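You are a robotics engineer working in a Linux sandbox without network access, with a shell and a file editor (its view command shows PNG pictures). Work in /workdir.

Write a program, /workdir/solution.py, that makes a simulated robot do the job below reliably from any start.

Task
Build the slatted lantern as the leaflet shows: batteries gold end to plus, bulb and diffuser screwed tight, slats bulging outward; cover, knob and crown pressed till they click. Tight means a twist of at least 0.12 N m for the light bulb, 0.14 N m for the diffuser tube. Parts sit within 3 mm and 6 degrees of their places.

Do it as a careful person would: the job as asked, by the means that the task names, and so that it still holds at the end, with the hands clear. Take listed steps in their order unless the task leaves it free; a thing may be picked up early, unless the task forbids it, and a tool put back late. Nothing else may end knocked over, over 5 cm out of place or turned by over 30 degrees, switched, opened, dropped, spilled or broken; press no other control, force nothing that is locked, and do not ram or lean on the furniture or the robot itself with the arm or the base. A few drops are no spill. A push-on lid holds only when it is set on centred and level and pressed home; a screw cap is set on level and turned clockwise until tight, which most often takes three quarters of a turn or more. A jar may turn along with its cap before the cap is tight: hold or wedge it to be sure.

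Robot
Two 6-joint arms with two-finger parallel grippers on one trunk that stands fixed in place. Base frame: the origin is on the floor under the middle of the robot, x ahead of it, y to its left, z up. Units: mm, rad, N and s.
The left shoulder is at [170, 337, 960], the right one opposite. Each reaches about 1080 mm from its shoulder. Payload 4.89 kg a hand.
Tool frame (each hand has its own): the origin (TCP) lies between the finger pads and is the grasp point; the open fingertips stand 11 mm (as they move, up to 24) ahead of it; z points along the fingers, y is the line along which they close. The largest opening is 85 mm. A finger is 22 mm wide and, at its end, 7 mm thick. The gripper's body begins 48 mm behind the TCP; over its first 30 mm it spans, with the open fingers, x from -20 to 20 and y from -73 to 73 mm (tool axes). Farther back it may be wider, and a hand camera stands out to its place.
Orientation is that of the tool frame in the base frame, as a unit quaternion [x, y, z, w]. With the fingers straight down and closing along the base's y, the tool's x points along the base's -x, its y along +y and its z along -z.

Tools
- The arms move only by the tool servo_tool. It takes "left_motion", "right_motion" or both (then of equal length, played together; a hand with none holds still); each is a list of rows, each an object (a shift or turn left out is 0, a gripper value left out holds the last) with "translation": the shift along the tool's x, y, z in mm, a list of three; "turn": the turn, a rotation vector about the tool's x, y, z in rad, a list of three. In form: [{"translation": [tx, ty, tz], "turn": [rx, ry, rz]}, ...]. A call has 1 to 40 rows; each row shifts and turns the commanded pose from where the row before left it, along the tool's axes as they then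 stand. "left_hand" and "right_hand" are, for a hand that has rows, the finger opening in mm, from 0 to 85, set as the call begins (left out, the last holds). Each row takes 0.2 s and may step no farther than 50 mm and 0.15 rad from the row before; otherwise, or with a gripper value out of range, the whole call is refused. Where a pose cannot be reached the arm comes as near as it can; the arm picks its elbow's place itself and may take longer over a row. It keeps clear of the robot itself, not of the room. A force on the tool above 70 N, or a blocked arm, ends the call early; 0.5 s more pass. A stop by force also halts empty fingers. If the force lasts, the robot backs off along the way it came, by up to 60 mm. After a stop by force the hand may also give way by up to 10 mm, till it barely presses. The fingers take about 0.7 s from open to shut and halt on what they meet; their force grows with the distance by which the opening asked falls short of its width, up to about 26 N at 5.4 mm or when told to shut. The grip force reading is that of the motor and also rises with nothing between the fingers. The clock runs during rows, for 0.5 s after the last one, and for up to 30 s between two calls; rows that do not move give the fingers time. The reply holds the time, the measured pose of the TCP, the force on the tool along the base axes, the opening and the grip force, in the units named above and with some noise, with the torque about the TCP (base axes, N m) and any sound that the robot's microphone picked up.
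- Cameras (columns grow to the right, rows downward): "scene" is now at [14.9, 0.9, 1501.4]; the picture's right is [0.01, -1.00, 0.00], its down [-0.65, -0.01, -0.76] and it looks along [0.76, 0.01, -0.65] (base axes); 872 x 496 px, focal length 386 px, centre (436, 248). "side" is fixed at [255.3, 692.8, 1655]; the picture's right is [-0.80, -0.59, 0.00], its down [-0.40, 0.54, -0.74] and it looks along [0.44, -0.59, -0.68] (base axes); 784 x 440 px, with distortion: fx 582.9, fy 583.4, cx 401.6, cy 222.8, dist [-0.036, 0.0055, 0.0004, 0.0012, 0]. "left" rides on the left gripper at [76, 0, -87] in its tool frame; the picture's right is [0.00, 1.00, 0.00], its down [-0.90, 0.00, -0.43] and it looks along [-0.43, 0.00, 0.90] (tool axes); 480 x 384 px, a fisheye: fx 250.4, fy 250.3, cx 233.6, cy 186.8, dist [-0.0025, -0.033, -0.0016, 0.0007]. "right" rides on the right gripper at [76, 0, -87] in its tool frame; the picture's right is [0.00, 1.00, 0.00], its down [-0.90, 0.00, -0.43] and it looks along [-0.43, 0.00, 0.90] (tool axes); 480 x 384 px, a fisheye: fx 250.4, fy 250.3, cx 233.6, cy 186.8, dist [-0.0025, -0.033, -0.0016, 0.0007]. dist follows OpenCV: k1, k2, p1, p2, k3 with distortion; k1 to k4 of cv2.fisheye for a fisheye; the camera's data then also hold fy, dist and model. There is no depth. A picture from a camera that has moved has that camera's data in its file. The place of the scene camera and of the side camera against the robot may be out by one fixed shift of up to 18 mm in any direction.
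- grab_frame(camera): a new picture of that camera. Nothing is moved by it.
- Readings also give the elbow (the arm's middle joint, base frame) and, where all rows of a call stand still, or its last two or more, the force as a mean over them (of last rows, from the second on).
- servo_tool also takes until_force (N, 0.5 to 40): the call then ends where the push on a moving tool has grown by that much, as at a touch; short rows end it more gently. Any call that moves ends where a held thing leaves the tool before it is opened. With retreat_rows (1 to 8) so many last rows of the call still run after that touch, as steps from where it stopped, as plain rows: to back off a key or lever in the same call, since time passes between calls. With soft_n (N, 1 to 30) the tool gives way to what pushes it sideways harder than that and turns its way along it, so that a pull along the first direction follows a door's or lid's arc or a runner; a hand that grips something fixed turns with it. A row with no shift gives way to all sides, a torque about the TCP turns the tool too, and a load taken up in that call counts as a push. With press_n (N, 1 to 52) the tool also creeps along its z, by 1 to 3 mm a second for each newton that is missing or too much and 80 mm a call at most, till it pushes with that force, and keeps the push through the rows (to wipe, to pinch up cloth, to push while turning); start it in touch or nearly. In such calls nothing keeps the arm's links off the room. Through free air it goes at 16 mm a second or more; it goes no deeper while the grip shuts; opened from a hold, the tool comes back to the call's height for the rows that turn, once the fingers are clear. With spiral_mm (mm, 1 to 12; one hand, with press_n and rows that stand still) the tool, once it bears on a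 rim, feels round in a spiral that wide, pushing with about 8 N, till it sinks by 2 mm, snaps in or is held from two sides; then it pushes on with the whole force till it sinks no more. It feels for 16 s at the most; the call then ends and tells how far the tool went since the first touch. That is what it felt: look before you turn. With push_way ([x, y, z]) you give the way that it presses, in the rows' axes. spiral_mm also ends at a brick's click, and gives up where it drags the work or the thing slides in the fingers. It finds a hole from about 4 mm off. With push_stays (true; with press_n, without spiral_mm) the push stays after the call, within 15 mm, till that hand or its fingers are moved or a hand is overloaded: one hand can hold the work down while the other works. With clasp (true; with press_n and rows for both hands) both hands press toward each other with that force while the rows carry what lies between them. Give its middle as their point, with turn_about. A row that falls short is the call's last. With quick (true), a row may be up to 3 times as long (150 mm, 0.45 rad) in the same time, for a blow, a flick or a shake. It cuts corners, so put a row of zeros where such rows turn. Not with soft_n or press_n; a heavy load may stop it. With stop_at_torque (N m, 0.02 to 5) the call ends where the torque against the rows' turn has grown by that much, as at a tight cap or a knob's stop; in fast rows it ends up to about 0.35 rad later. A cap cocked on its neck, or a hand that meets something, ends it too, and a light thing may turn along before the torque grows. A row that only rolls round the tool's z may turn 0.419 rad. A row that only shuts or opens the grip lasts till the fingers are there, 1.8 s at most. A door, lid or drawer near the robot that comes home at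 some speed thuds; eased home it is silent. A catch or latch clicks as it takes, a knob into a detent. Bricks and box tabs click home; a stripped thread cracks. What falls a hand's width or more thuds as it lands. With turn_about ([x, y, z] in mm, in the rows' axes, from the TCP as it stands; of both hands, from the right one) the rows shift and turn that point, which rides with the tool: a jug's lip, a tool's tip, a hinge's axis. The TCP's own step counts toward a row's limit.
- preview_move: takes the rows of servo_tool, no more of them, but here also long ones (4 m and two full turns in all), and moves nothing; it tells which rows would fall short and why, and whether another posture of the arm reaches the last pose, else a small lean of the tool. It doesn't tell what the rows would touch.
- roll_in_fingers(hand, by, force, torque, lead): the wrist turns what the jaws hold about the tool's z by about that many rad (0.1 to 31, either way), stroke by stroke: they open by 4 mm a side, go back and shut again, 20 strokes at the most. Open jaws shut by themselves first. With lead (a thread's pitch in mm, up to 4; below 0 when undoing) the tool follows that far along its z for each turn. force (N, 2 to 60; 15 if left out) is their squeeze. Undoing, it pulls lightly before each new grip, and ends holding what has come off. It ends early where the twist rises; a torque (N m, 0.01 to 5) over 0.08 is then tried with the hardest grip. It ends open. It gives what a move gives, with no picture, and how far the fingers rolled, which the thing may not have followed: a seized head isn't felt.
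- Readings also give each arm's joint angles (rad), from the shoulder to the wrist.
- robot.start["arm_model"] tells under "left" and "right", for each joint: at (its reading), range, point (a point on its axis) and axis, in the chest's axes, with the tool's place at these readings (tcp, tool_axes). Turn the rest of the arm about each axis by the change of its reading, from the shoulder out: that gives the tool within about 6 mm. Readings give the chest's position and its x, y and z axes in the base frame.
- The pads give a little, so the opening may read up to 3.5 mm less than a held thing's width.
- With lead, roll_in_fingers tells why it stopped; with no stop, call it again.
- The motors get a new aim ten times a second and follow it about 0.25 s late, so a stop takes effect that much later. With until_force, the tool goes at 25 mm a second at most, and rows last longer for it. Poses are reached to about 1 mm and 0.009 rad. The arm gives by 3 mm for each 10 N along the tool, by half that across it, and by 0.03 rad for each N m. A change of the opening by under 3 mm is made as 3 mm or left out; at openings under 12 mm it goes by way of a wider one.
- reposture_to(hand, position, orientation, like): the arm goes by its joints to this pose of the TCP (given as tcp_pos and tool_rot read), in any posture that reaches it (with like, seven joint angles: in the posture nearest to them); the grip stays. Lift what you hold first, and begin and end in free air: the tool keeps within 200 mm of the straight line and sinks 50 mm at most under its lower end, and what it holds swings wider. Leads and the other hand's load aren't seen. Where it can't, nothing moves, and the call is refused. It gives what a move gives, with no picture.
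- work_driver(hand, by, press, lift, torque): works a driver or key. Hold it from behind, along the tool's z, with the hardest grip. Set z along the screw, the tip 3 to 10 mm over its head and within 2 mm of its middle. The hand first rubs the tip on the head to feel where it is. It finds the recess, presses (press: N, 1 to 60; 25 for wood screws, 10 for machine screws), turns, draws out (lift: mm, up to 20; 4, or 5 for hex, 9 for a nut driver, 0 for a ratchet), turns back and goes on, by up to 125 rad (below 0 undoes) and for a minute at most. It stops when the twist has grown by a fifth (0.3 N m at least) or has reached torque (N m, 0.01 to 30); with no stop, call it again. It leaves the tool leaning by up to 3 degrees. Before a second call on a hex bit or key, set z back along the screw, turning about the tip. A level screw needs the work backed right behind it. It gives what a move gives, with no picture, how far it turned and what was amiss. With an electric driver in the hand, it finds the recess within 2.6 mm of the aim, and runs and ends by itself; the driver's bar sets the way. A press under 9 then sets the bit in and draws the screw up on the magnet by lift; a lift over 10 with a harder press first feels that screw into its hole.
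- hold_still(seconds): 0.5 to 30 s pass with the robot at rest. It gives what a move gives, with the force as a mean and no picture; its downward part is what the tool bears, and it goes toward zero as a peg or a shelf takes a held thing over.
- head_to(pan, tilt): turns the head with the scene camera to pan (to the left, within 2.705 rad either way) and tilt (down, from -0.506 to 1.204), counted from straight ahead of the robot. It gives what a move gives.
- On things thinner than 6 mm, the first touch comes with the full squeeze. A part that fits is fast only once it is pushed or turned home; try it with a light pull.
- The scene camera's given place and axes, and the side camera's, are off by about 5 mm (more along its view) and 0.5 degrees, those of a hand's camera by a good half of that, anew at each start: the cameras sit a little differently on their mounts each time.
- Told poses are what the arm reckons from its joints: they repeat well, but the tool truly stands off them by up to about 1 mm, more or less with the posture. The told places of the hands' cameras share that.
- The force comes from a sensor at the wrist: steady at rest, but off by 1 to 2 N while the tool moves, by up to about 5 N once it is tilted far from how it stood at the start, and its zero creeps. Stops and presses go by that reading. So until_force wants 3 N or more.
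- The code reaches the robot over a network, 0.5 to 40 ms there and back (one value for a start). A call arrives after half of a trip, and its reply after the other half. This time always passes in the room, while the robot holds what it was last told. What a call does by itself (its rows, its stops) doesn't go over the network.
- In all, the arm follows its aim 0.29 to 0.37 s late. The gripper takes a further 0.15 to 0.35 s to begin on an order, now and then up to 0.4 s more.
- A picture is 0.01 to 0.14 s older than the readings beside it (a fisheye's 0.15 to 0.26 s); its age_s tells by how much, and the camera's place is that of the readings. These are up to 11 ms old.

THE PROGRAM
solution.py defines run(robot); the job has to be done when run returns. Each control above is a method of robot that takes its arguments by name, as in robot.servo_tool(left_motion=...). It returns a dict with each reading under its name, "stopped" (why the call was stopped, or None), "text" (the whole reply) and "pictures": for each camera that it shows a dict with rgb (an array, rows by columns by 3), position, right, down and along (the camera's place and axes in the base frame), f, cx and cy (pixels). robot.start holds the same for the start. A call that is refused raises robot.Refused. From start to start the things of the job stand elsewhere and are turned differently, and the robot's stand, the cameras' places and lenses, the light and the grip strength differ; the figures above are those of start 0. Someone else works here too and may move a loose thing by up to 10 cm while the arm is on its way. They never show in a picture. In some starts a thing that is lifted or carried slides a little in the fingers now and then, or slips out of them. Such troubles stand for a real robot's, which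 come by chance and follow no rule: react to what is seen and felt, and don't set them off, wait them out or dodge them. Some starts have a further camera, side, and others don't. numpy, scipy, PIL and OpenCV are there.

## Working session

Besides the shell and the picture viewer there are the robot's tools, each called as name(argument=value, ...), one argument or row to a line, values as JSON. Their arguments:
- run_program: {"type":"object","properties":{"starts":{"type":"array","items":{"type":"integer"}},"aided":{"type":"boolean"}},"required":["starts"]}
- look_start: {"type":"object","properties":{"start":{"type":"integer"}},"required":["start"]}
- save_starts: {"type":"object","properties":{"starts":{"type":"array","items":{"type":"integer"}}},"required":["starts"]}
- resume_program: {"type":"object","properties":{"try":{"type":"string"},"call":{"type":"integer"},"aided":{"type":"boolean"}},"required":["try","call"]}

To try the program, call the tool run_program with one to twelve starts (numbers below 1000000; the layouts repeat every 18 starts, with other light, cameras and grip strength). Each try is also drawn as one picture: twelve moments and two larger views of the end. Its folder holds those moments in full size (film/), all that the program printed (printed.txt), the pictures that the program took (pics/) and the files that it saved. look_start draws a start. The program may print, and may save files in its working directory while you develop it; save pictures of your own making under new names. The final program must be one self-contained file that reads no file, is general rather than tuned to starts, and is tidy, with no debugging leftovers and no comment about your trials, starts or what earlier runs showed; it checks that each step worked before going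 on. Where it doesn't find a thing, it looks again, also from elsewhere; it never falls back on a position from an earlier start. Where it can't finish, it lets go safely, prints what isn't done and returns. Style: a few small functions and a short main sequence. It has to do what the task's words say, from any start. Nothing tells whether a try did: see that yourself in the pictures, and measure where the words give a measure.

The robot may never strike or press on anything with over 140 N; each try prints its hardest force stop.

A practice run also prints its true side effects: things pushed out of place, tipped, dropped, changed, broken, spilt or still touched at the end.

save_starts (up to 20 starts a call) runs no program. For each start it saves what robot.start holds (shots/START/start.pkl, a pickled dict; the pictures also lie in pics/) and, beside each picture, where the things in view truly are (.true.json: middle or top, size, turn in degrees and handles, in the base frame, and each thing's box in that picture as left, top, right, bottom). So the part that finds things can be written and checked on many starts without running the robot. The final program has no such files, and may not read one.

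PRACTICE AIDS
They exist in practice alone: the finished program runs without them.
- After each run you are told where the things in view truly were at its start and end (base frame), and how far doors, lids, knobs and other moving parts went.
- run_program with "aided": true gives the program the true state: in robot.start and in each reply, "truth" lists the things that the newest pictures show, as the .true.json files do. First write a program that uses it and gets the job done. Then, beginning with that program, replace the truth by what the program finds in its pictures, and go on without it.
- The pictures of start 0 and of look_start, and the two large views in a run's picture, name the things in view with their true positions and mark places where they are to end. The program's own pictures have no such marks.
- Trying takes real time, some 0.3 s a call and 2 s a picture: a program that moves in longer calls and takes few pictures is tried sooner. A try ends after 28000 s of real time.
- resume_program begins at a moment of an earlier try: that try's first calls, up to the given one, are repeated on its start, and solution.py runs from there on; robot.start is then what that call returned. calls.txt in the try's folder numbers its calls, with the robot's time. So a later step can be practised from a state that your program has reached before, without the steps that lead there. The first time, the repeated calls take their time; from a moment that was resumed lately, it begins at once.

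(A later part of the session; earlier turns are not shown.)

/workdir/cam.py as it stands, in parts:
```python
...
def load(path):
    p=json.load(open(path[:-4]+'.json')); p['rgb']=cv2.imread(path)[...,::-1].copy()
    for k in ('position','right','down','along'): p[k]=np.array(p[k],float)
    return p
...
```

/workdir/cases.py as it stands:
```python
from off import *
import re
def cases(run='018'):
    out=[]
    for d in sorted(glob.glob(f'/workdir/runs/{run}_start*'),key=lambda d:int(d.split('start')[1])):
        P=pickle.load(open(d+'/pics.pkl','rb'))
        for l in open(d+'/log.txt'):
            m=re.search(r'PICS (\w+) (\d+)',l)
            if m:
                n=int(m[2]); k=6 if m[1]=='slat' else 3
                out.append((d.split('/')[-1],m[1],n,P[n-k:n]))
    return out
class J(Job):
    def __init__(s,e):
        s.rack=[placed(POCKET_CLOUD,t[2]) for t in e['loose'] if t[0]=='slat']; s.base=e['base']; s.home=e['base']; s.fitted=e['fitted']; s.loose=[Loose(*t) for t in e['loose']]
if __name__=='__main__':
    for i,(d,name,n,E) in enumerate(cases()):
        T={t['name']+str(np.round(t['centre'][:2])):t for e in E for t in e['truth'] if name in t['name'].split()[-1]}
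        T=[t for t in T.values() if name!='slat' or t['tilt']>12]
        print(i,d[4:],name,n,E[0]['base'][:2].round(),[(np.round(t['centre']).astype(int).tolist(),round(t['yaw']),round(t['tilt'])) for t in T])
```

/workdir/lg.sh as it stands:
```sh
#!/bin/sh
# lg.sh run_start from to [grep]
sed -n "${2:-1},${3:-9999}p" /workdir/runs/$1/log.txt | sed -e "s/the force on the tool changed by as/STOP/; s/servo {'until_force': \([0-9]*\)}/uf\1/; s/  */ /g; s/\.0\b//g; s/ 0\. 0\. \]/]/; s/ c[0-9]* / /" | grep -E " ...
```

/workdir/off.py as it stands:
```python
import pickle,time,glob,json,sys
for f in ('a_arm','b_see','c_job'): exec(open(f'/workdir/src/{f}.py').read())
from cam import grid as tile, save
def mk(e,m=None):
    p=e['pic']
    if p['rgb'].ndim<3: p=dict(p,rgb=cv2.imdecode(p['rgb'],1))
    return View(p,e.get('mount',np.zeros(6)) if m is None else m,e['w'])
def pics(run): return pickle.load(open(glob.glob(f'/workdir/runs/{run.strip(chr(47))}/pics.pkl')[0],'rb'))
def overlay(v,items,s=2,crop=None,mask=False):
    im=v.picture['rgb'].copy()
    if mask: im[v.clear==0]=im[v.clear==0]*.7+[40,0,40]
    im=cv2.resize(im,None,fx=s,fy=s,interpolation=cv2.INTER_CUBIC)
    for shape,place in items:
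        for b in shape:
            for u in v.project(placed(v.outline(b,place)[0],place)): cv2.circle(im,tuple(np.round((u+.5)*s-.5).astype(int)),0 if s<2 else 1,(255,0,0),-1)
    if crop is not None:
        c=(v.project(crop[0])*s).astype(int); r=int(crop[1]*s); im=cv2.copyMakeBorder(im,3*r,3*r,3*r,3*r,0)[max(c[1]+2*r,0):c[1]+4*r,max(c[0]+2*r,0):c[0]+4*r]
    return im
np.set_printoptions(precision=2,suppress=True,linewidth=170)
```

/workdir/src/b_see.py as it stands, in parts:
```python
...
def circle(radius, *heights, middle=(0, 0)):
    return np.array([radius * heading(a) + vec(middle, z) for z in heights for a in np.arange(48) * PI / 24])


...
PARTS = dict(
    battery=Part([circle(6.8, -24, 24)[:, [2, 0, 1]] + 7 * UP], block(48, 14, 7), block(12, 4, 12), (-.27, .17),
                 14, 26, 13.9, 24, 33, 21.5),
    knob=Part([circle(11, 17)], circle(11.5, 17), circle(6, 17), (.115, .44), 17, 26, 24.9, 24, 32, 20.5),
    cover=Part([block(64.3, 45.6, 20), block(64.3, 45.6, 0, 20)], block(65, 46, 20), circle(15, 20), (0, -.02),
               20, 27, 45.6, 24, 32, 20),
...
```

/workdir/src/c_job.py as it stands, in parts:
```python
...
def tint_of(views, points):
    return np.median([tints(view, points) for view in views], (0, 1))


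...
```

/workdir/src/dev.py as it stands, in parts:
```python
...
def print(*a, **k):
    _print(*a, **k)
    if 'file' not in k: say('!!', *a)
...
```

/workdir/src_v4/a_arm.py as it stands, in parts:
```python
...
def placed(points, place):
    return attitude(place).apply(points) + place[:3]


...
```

View /workdir/v/a.png

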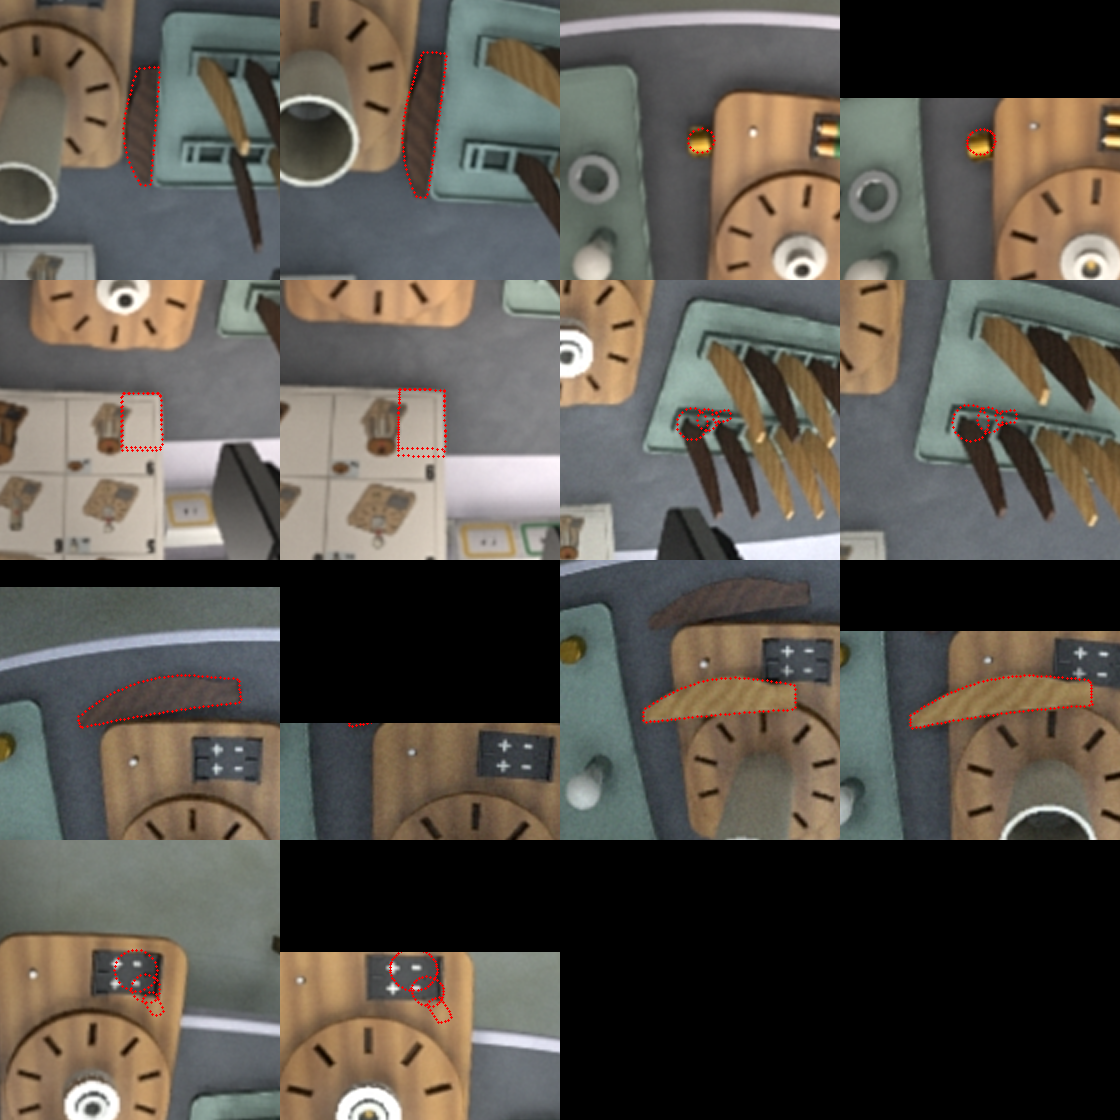

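```bash
cd /workdir && for s in 1 4 5 6 9 13 14; do echo "== $s"; ./lg.sh 021_start$s 1 999 'DROP|fallen [a-z]* 0|standing|closer|close |held|!! fit.*(seen|reach|close|met)|NOT' | grep -v 'w 5 \|w 4.8' | sed 's/^\[[0-9]*s /[/; s/ hand \[.*//; s/closer .* moved/closer/' | cut -c1-125; done
```

```text
== 1
[p21] DROPPED battery near [664.5 -20.7 826.9]
[p27] fallen battery 0.85 [660.52 -84.29 766.79] tilt 1 true [660, -84, 767] y-71 t161
[p27] standing 0
[p29] closer [0.09 0.44 3.55] 0.84
[p29] close right hold [ 0. 0. 26.] off [-0.22 0.07 0.51 6.28 -0. -0. ] w 48 48.7
[p35] DROPPED battery near [ 664. -380.1 811.3]
[p41] fallen battery 0.91 [ 659.73 -387. 751.28] tilt 2 true [658, -386, 751] y-85 t12
[p41] standing 0
[p43] closer [-1.63 0.51 1.96] 0.85
[p43] close right hold [ 0. 0. 26.] off [-0.37 0.09 0.13 -0. 0. -0. ] w 13.9 14.1
[p45] !! fit_battery: the battery is not where it was seen
[p56] DROPPED knob near [646.4 -87.7 824.4]
[p62] fallen knob 0.66 [ 657.79 -132.54 754.57] tilt 11 true [660, -133, 753] y5 t90
[p62] standing 0
[p68] fallen knob 0.69 [ 659.84 -134.61 752.14] tilt 22 true [660, -133, 753] y5 t90
[p68] standing 0
[p70] DROPPED cover near [ 692. -107.3 829.5]
[p76] fallen cover 0.64 [949.89 -4.8 766.31] tilt 61 true [709, -145, 761] y2 t32
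[p76] standing 0
[p82] fallen cover 0.65 [940.83 -67.33 775.16] tilt 32 true [709, -145, 761] y2 t32
[p82] standing 0
[p84] closer [ 4.7 0.67 -0.46] 0.49
[p96] DROPPED slat near [723.2 33.6 946.9]
[p102] fallen slat 0.81 [819.67 51.12 753.36] tilt 93 true [821, 51, 752] y-89 t90
[p102] standing 0.26
[p104] closer [ 0.62 -0.57 -0.4 ] 0.77
[p104] close left hold [ -8. 10. 110.] off [ 0.39 -1.56 -15.67 6.29 -0. 0. ] w 26.7 0
[p106] closer [ 1.26 0.75 -6.63] 0.83
[p106] close left hold [-9. 10. 95.] off [ -0.41 0.04 -27. 6.29 0. -0. ] w 29.3 39.9
[p108] closer [-1.08 0.31 -1.59] 0.84
[p108] servo {} [857.6 62.6 771.4] F [-1.3 1.5 1.2] Tz 0.11 w 0 the held thing left the tool; the co 
[p108] close left hold [ -8. 10. 110.] off [ -0.36 -0.56 -12.71 6.28 -0. 0. ] w 26.7 0
[p110] closer [1.59 6.14 3.1 ] 0.6
[p112] closer [-3.41 -0.52 -5.06] 0.72
[p114] closer [1.89 1.24 6.98] 0.71
[p114] close left hold [ -8. 10. 110.] off [ 0.15 1.12 -19.43 -0. -0. 0. ] w 26.7 36.8
[p120] fallen slat 0.81 [819.99 60.3 745.41] tilt 94 true [819, 58, 742] y-86 t90
[p120] standing 0.25
[p122] closer [ -1.01 -3.03 -12.46] 0.79
[p122] close left hold [ -8. 10. 110.] off [ -0.52 -0.4 -11.37 0. -0. -0. ] w 26.7 26.9
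[p123] held spot [ 6.93 0. -130.63 0. 0. -0.08] true [630, -41, 1029] y-178 t46
== 4
[p21] DROPPED battery near [ 797.1 -122.2 810.6]
[p27] fallen battery 0.71 [ 795.28 -171.37 763.37] tilt 4 true [795, -171, 763] y-90 t27
[p27] standing 0
[p29] closer [0.07 1.35 1.59] 0.73
[p29] close right hold [-10. 0. 26.] off [-0.31 -0.06 0.52 6.28 -0.01 -0. ] w 13.9 13.6
[p35] DROPPED battery near [ 789.4 -164.2 814.4]
[p41] fallen battery 0.81 [ 756.05 -236.81 755.72] tilt 0 true [757, -237, 751] y-32 t81
[p41] standing 0
[p43] closer [ 0.3 0.06 -2.68] 0.69
[p43] close right hold [20. -0. 26.] off [-0.32 -0.05 0.74 6.29 -0. 0. ] w 13.9 13.6
[p49] DROPPED knob near [ 778. -123.4 794.3]
[p55] fallen knob 0.68 [ 737.89 -184.29 751.52] tilt 7 true [737, -183, 752] y-90 t0
[p55] standing 0.84
[p61] DROPPED cover near [829.3 -84.6 823.5]
[p67] fallen cover 0.76 [ 810.41 -114. 749.48] tilt 2 true [809, -113, 750] y170 t0
[p67] standing 0
[p69] closer [-1.47 0.24 0.01] 0.62
[p69] close right hold [ 0. 0. 27.] off [-0.32 0.34 0.39 6.28 0. -0. ] w 65 65.3
[p85] DROPPED slat near [724.7 7.8 944.7]
[p91] fallen slat 0.56 [741.46 -54.08 767.56] tilt 93 true [879, 152, 815] y-180 t0
[p91] standing 0
[p93] closer [ 4.52 -2.56 -7.06] 0.48
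[p93] close left hold [-9. 10. 95.] off [ -0.42 0.71 -14.67 6.28 -0. 0. ] w 29.3 0
[p95] closer [-143.58 10.91 -0.43] 0.53
[p95] !! fit_slat: the left arm cannot reach [784. -58. 750.]
[p101] fallen slat 0.56 [740.01 -51.23 767.72] tilt 93 true [879, 152, 815] y-180 t0
[p101] standing 0
[p103] closer [ 6.07 -2.89 -7.33] 0.51
[p103] close left hold [-9. 10. 95.] off [ -0.28 0.68 -14.66 6.28 0. -0. ] w 29.3 0
[p105] closer [-142.82 12.88 1.35] 0.52
[p105] !! fit_slat: the left arm cannot reach [784. -54. 748.]
== 5
[p21] DROPPED ring near [ 789.5 -127.6 790.4]
[p27] fallen ring 0.95 [ 789.85 -165.39 748.85] tilt 2 true [790, -166, 750] y-90 t0
[p27] standing 0.36
[p29] closer [ 0.15 -0.26 1.63] 0.95
[p29] close right hold [ 0. 0. 24.] off [-0.2 0.15 -2.63 -0. -0. 0. ] w 46.8 46.9
[p35] DROPPED bulb near [ 826.3 -135.2 833.7]
[p41] fallen bulb 0.69 [ 809.05 -117.25 756.19] tilt 86 
[p41] standing 0
[p43] closer [ 0.16 -0.12 0.58] 0.64
[p43] close right hold [ 3. 10. 53.] off [ 0.42 0.34 -6.11 -6.28] w 34.8 33.9
[p43] close left hold [10. -3. 9.] off [ 0.66 -0.05 0.7 0. 0. -0. ] w 11.9 15.7
[p43] !! fit_bulb: the fingers did not close on the bulb
[p43] servo {} [ 727.5 -9.9 1109.5] F [-0.8 0.6 0.6] Tz -0.04 w 34.3 the held thing left the tool; the co 
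[p45] DROPPED tube near [ 856.7 -140.3 893.3]
[p51] fallen tube 0.64 [ 629.25 -458.77 737.06] tilt 89 
[p51] standing 0.34
[p60] DROPPED slat near [827.6 118.4 944. ]
[p66] fallen slat 0.25 [739.85 319.1 775.32] tilt 86 true [736, 320, 815] y-175 t0
[p66] standing 0.84
== 6
[p23] DROPPED ring near [832.7 -69.3 819.4]
[p29] fallen ring 0.94 [ 845.61 -108.61 745.67] tilt 1 true [846, -108, 746] y-90 t0
[p29] standing 0.53
[p31] closer [-0.37 -0.04 0.41] 0.95
[p31] close right hold [ 0. 0. 24.] off [0.1 0.27 0.98 0.] w 46.8 46.7
[p37] DROPPED bulb near [814.3 -20.7 878.7]
[p43] fallen bulb 0.64 [894.92 177.88 758.69] tilt 76 
[p43] standing 0.2
[p49] fallen bulb 0.65 [895.87 178.08 757.53] tilt 73 
[p49] standing 0.17
[p51] DROPPED tube near [ 888.9 -115.3 893.7]
[p57] fallen tube 0.93 [1005.68 -155.55 778.66] tilt 86 
[p57] standing 0.31
[p59] closer [ 1.05 -0.71 -2.3 ] 0.9
[p59] close right hold [-0. 10. 20.] off [-0.31 -0.77 0.15 0. 0.02 0.05] w 56.2 55.2
[p59] close left hold [10. -0. 65.] off [-0.54 0.09 -0.71 -0. 0. -0. ] w 56.2 55.2
[p59] close right hold [ 0. 0. 110.] off [-0.4 0.34 0.47 0. -0. 0. ] w 56.2 55.2
[p60] close right hold [ 0. 0. 110.] off [-2.29 1.45 1.46 -0. 0.01 -0. ] w 56.2 55.2
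[p60] held spot [ -2.06 0. -108.54 0. 0. -0. ] 
[p64] DROPPED slat near [894.4 119.3 944.3]
[p70] fallen slat 0.26 [798.72 70.46 766. ] tilt 82 true [796, 163, 815] y175 t0
[p70] standing 0
== 9
[p31] DROPPED slat near [805.3 156.7 945.5]
[p37] fallen slat 0.6 [725.2 -75.1 763.94] tilt 88 true [799, 170, 822] y-178 t19
[p37] standing 0
[p39] closer [4.9 1.41 1.76] 0.48
[p39] servo {} [712.6 -83.1 781.5] F [1.1 0.5 0.7] Tz 0.05 w 0 the held thing left the tool; the co 
[p39] close left hold [-10. -10. 53.] off [ 0.8 -0.73 0.08 12.56 -0.02 -0.01] w 30.9 0
[p41] closer [ 0.97 11.57 -6.63] 0.42
[p47] fallen slat 0.59 [736.09 -59.84 764. ] tilt 93 true [799, 170, 822] y-178 t19
[p47] standing 0
[p49] !! fit_slat: the slat is not where it was seen
[p51] DROPPED slat near [852.8 141.7 945.8]
[p57] fallen slat 0.27 [796.84 383.52 765.42] tilt 86 true [774, 353, 815] y-179 t0
[p57] standing 0.75
[p63] DROPPED slat near [841. 48.1 946.9]
[p69] fallen slat 0.81 [885.64 130.46 753.41] tilt 87 true [884, 130, 754] y-106 t86
[p69] standing 0
[p71] closer [-1.27 0.17 0.51] 0.68
[p71] close left hold [-9. 10. 95.] off [ -0.75 0.53 -38.82 -0. -0.01 -0. ] w 29.3 40
[p73] closer [ 0.34 -0.69 -3.68] 0.77
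[p73] close left hold [ -8. 10. 110.] off [ 0.15 0.27 -9.58 0. 0.01 0. ] w 26.7 27.3
[p74] held spot [ 4.99 0. -130.68 0. 0. -0.08] true [628, -41, 1029] y-178 t45
== 13
[p23] DROPPED ring near [761.6 -37.2 850.7]
[p29] fallen ring 0.91 [794.76 -59.74 787.85] tilt 17 true [796, -59, 788] y-94 t17
[p29] standing 0.61
[p31] closer [0.16 0.01 0.63] 0.95
[p31] close right hold [ 0. 0. 24.] off [-0.34 -0.61 0.62 0.] w 46.8 45.5
[p37] DROPPED bulb near [795.6 -53.8 883. ]
[p43] fallen bulb 0.58 [658.53 3.58 765.86] tilt 73 
[p43] standing 0
[p49] fallen bulb 0.61 [910.8 151.66 753.35] tilt 76 
[p49] standing 0
[p51] DROPPED tube near [ 917.3 -184.5 893.6]
[p57] fallen tube 0.64 [875.64 110.48 762.89] tilt 90 
[p57] standing 0.34
[p66] DROPPED slat near [803.1 74.2 945.2]
[p72] fallen slat 0.66 [698.19 -98.54 763.95] tilt 93 true [814, 109, 815] y-173 t6
[p72] standing 0
[p74] closer [ 1.67 -1.83 -4.6 ] 0.52
[p74] close left hold [-9. 10. 95.] off [-0.59 -0.53 -5.87 6.28 -0. -0. ] w 29.3 0
[p76] !! fit_slat: the slat is not where it was seen
[p82] fallen slat 0.66 [696.55 -82.56 764.16] tilt 95 true [814, 109, 815] y-173 t6
[p82] standing 0
[p84] closer [ 4.31 -2.85 -6.45] 0.51
[p84] close left hold [-9. 10. 95.] off [-0.06 0.38 -8.04 6.28 0. -0. ] w 29.3 0
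[p86] !! fit_slat: the slat is not where it was seen
== 14
[p23] !! fit_ring: the ring is not where it was seen
[p38] DROPPED slat near [745.3 48.5 945.1]
[p44] fallen slat 0.81 [735.24 94.45 773.42] tilt 77 true [734, 92, 773] y-174 t77
[p44] standing 0.27
[p46] closer [ 0.03 -0.93 -1.2 ] 0.73
[p46] close left hold [-9. 10. 25.] off [-0.06 -0.63 0.85 -0.] w 27.6 27.1
[p47] held spot [ -2.9 0. -128.55 0. 0. 0.04] true [630, -40, 1032] y178 t45
[p51] DROPPED slat near [743.8 201.5 946.4]
[p57] fallen slat 0.55 [753.82 -26.26 763.98] tilt 95 true [742, 38, 831] y-179 t0
[p57] standing 0.88
[p63] DROPPED slat near [788.2 184.5 945.3]
[p69] fallen slat 0.9 [767.02 231.69 759.85] tilt 89 true [767, 230, 760] y71 t90
[p69] standing 0.26
[p71] closer [-0.35 -0.23 1.32] 0.78
[p71] close left hold [-10. 10. 66.] off [ 0.4 0.03 0.26 -0. 0. -0.01] w 31 32
[p72] held spot [ -0.04 0. -128.79 0. 0. -0.02] true [629, -42, 1028] y-180 t45
```

```bash
cd /workdir && grep -h "close" runs/020_start*/log.txt | grep -E "w 1[0-9]\.[0-9] " | grep -v "26\.\]" | cut -c1-140 | head -3; cat > t28.py <<'E'
from cases import *
R={'pale':[],'dark':[]}; B=[]
skin=np.array([(-4,0,z) for z in range(5,136,5)])
for d in sorted(glob.glob('/workdir/runs/01[67]_start*')+glob.glob('/workdir/runs/021_start*')):
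    P=pickle.load(open(d+'/pics.pkl','rb'))
    k=[i for i,e in enumerate(P) if any(t[0]=='slat' for t in e['loose'])][0]
    V=[mk(e) for e in P[k-3:k]]
    for n,sh,p in P[k]['loose']:
        R[sh].append(tint_of(V,placed(PARTS['slat'].skin,p)))
    B.append(tint_of(V,placed(circle(35,36),P[k]['base'])))
for sh,T in list(R.items())+[('base',B)]:
    T=np.array(T); X=np.c_[T,T[:,1]-T[:,0]]
    print(sh,len(T)); print(np.percentile(X,[0,5,50,95,100],axis=0).round(3).T.tolist())
E
python3 t28.py; ./lg.sh 021_start14 1 999 'survey|ring' | cut -c1-200 | head; python3 ev.py 021 2>/dev/null | head -20
```

```text
[351s c222 p50]   close left hold [10.  0.  7.] off [ 0.22 -0.38  1.46 -0.   -0.    0.  ] w 11.8 13.7 hand [ 639.6   -0.4 1068.4    0.    -0
pale 141
[[0.12, 0.122, 0.132, 0.143, 0.148], [0.181, 0.186, 0.199, 0.209, 0.217], [0.662, 0.698, 0.881, 0.964, 1.004], [0.046, 0.053, 0.066, 0.077, 0.081]]
dark 139
[[0.094, 0.105, 0.129, 0.142, 0.146], [0.057, 0.062, 0.079, 0.095, 0.103], [0.359, 0.387, 0.42, 0.449, 0.469], [-0.078, -0.07, -0.047, -0.027, -0.019]]
base 28
[[0.12, 0.126, 0.131, 0.136, 0.144], [0.107, 0.119, 0.132, 0.143, 0.148], [1.075, 1.079, 1.124, 1.169, 1.205], [-0.012, -0.01, 0.001, 0.008, 0.014]]
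[31s p9] survey psl[725 316] psl[723 228] psl[827 356] psl[825 312] psl[829 400] dsl[724 272] dsl[822 224] dsl[727 361] dsl[729 404] dsl[824 268]
[64s p19] survey ba[ 680 -314] ba[ 730 -314] kn[ 681 -130] co[ 705 -203] ri[ 744 -129] bu[ 811 -129] tu[ 885 -134] cr[ 846 -284]
[92s p23] !! fit_ring: the ring is not where it was seen
[108s p28] survey ba[ 730 -313] ba[ 680 -314] kn[ 681 -130] co[ 705 -203] ri[ 779 -181] bu[ 811 -129] tu[ 885 -134] cr[ 846 -284]
[117s p30] part ring [ 779.86 -181.39 744.73] 0.95 true [779, -182, 750] y-87 t0
[166s p32] DONE fit_ring
start0 
start1 p30 moved battery 50 -> [679.0, -414.0, 751.0] y91 t165; p36 moved battery 40 -> [658.0, -386.0, 751.0] y-85 t12; p44 moved battery 42 -> [629.0, -416.0, 751.0] y91 t27; p45 moved battery 31 -> [628.0, -385.0, 751.0] y90 t60; p71 moved knob 44 -> [616.0, -135.0, 753.0] y-177 t90; p97 moved slat 93 -> [821.0, 51.0, 752.0] y-89 t90; p109 moved slat 16 -> [778.0, 160.0, 815.0] y-178 t5; p109 moved slat 11 -> [819.0, 58.
start2 p42 moved slat 103 -> [650.0, 113.0, 754.0] y124 t97; p51 moved slat 123 -> [780.0, 338.0, 758.0] y72 t87; p51 moved slat 6 -> [670.0, 321.0, 815.0] y175 t5; p53 moved slat 87 -> [607.0, 215.0, 753.0] y38 t97; p61 moved slat 11 -> [600.0, 206.0, 752.0] y39 t96
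start4 p22 moved battery 202 -> [795.0, -171.0, 763.0] y-90 t27; p30 moved battery 50 -> [782.0, -372.0, 751.0] y90 t27; p36 moved battery 137 -> [757.0, -237.0, 751.0] y-32 t81; p44 moved battery 137 -> [732.0, -372.0, 751.0] y90 t81; p44 moved cover 7 -> [767.0, -286.0, 754.0] y154 t0; p50 moved knob 7 -> [737.0, -183.0, 752.0] y-90 t0; p62 moved cover 178 -> [809.0, -113.0, 750.0] y170 t0; p70 moved cover 178 -> [766.0, 
start5 p22 moved ring 14 -> [790.0, -166.0, 750.0] y-90 t0; p30 moved ring 15 -> [794.0, -180.0, 750.0] y-90 t0
start6 p24 moved ring 72 -> [846.0, -108.0, 746.0] y-90 t0; p32 moved ring 71 -> [843.0, -179.0, 750.0] y-89 t0
start9 p32 moved slat 24 -> [799.0, 170.0, 822.0] y-178 t19; p64 moved slat 21 -> [874.0, 334.0, 815.0] y-176 t0; p64 moved slat 16 -> [883.0, 208.0, 815.0] y-176 t5; p64 moved slat 21 -> [877.0, 290.0, 815.0] y-176 t0; p64 moved slat 21 -> [880.0, 246.0, 815.0] y-176 t0; p64 moved slat 18 -> [774.0, 327.0, 815.0] y-176 t0; p64 moved slat 28 -> [781.0, 237.0, 816.0] y-176 t2; p64 moved slat 29 -> [778.0, 280.0, 815.0] y-176
start11 p30 moved slat 263 -> [602.0, 18.0, 742.0] y-174 t90; p52 moved slat 325 -> [629.0, -39.0, 1030.0] y179 t45; p53 moved slat 896 -> [328.0, 491.0, 2.0] y-109 t90
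start13 p32 moved ring 176 -> [845.0, -224.0, 750.0] y-105 t0; p67 moved slat 8 -> [814.0, 109.0, 815.0] y-173 t6
start14 p23 moved ring 63 -> [779.0, -182.0, 750.0] y-87 t0; p47 moved slat 309 -> [630.0, -40.0, 1032.0] y178 t45; p64 moved slat 80 -> [767.0, 230.0, 760.0] y71 t90; p72 moved slat 241 -> [629.0, -42.0, 1028.0] y-180 t45
```

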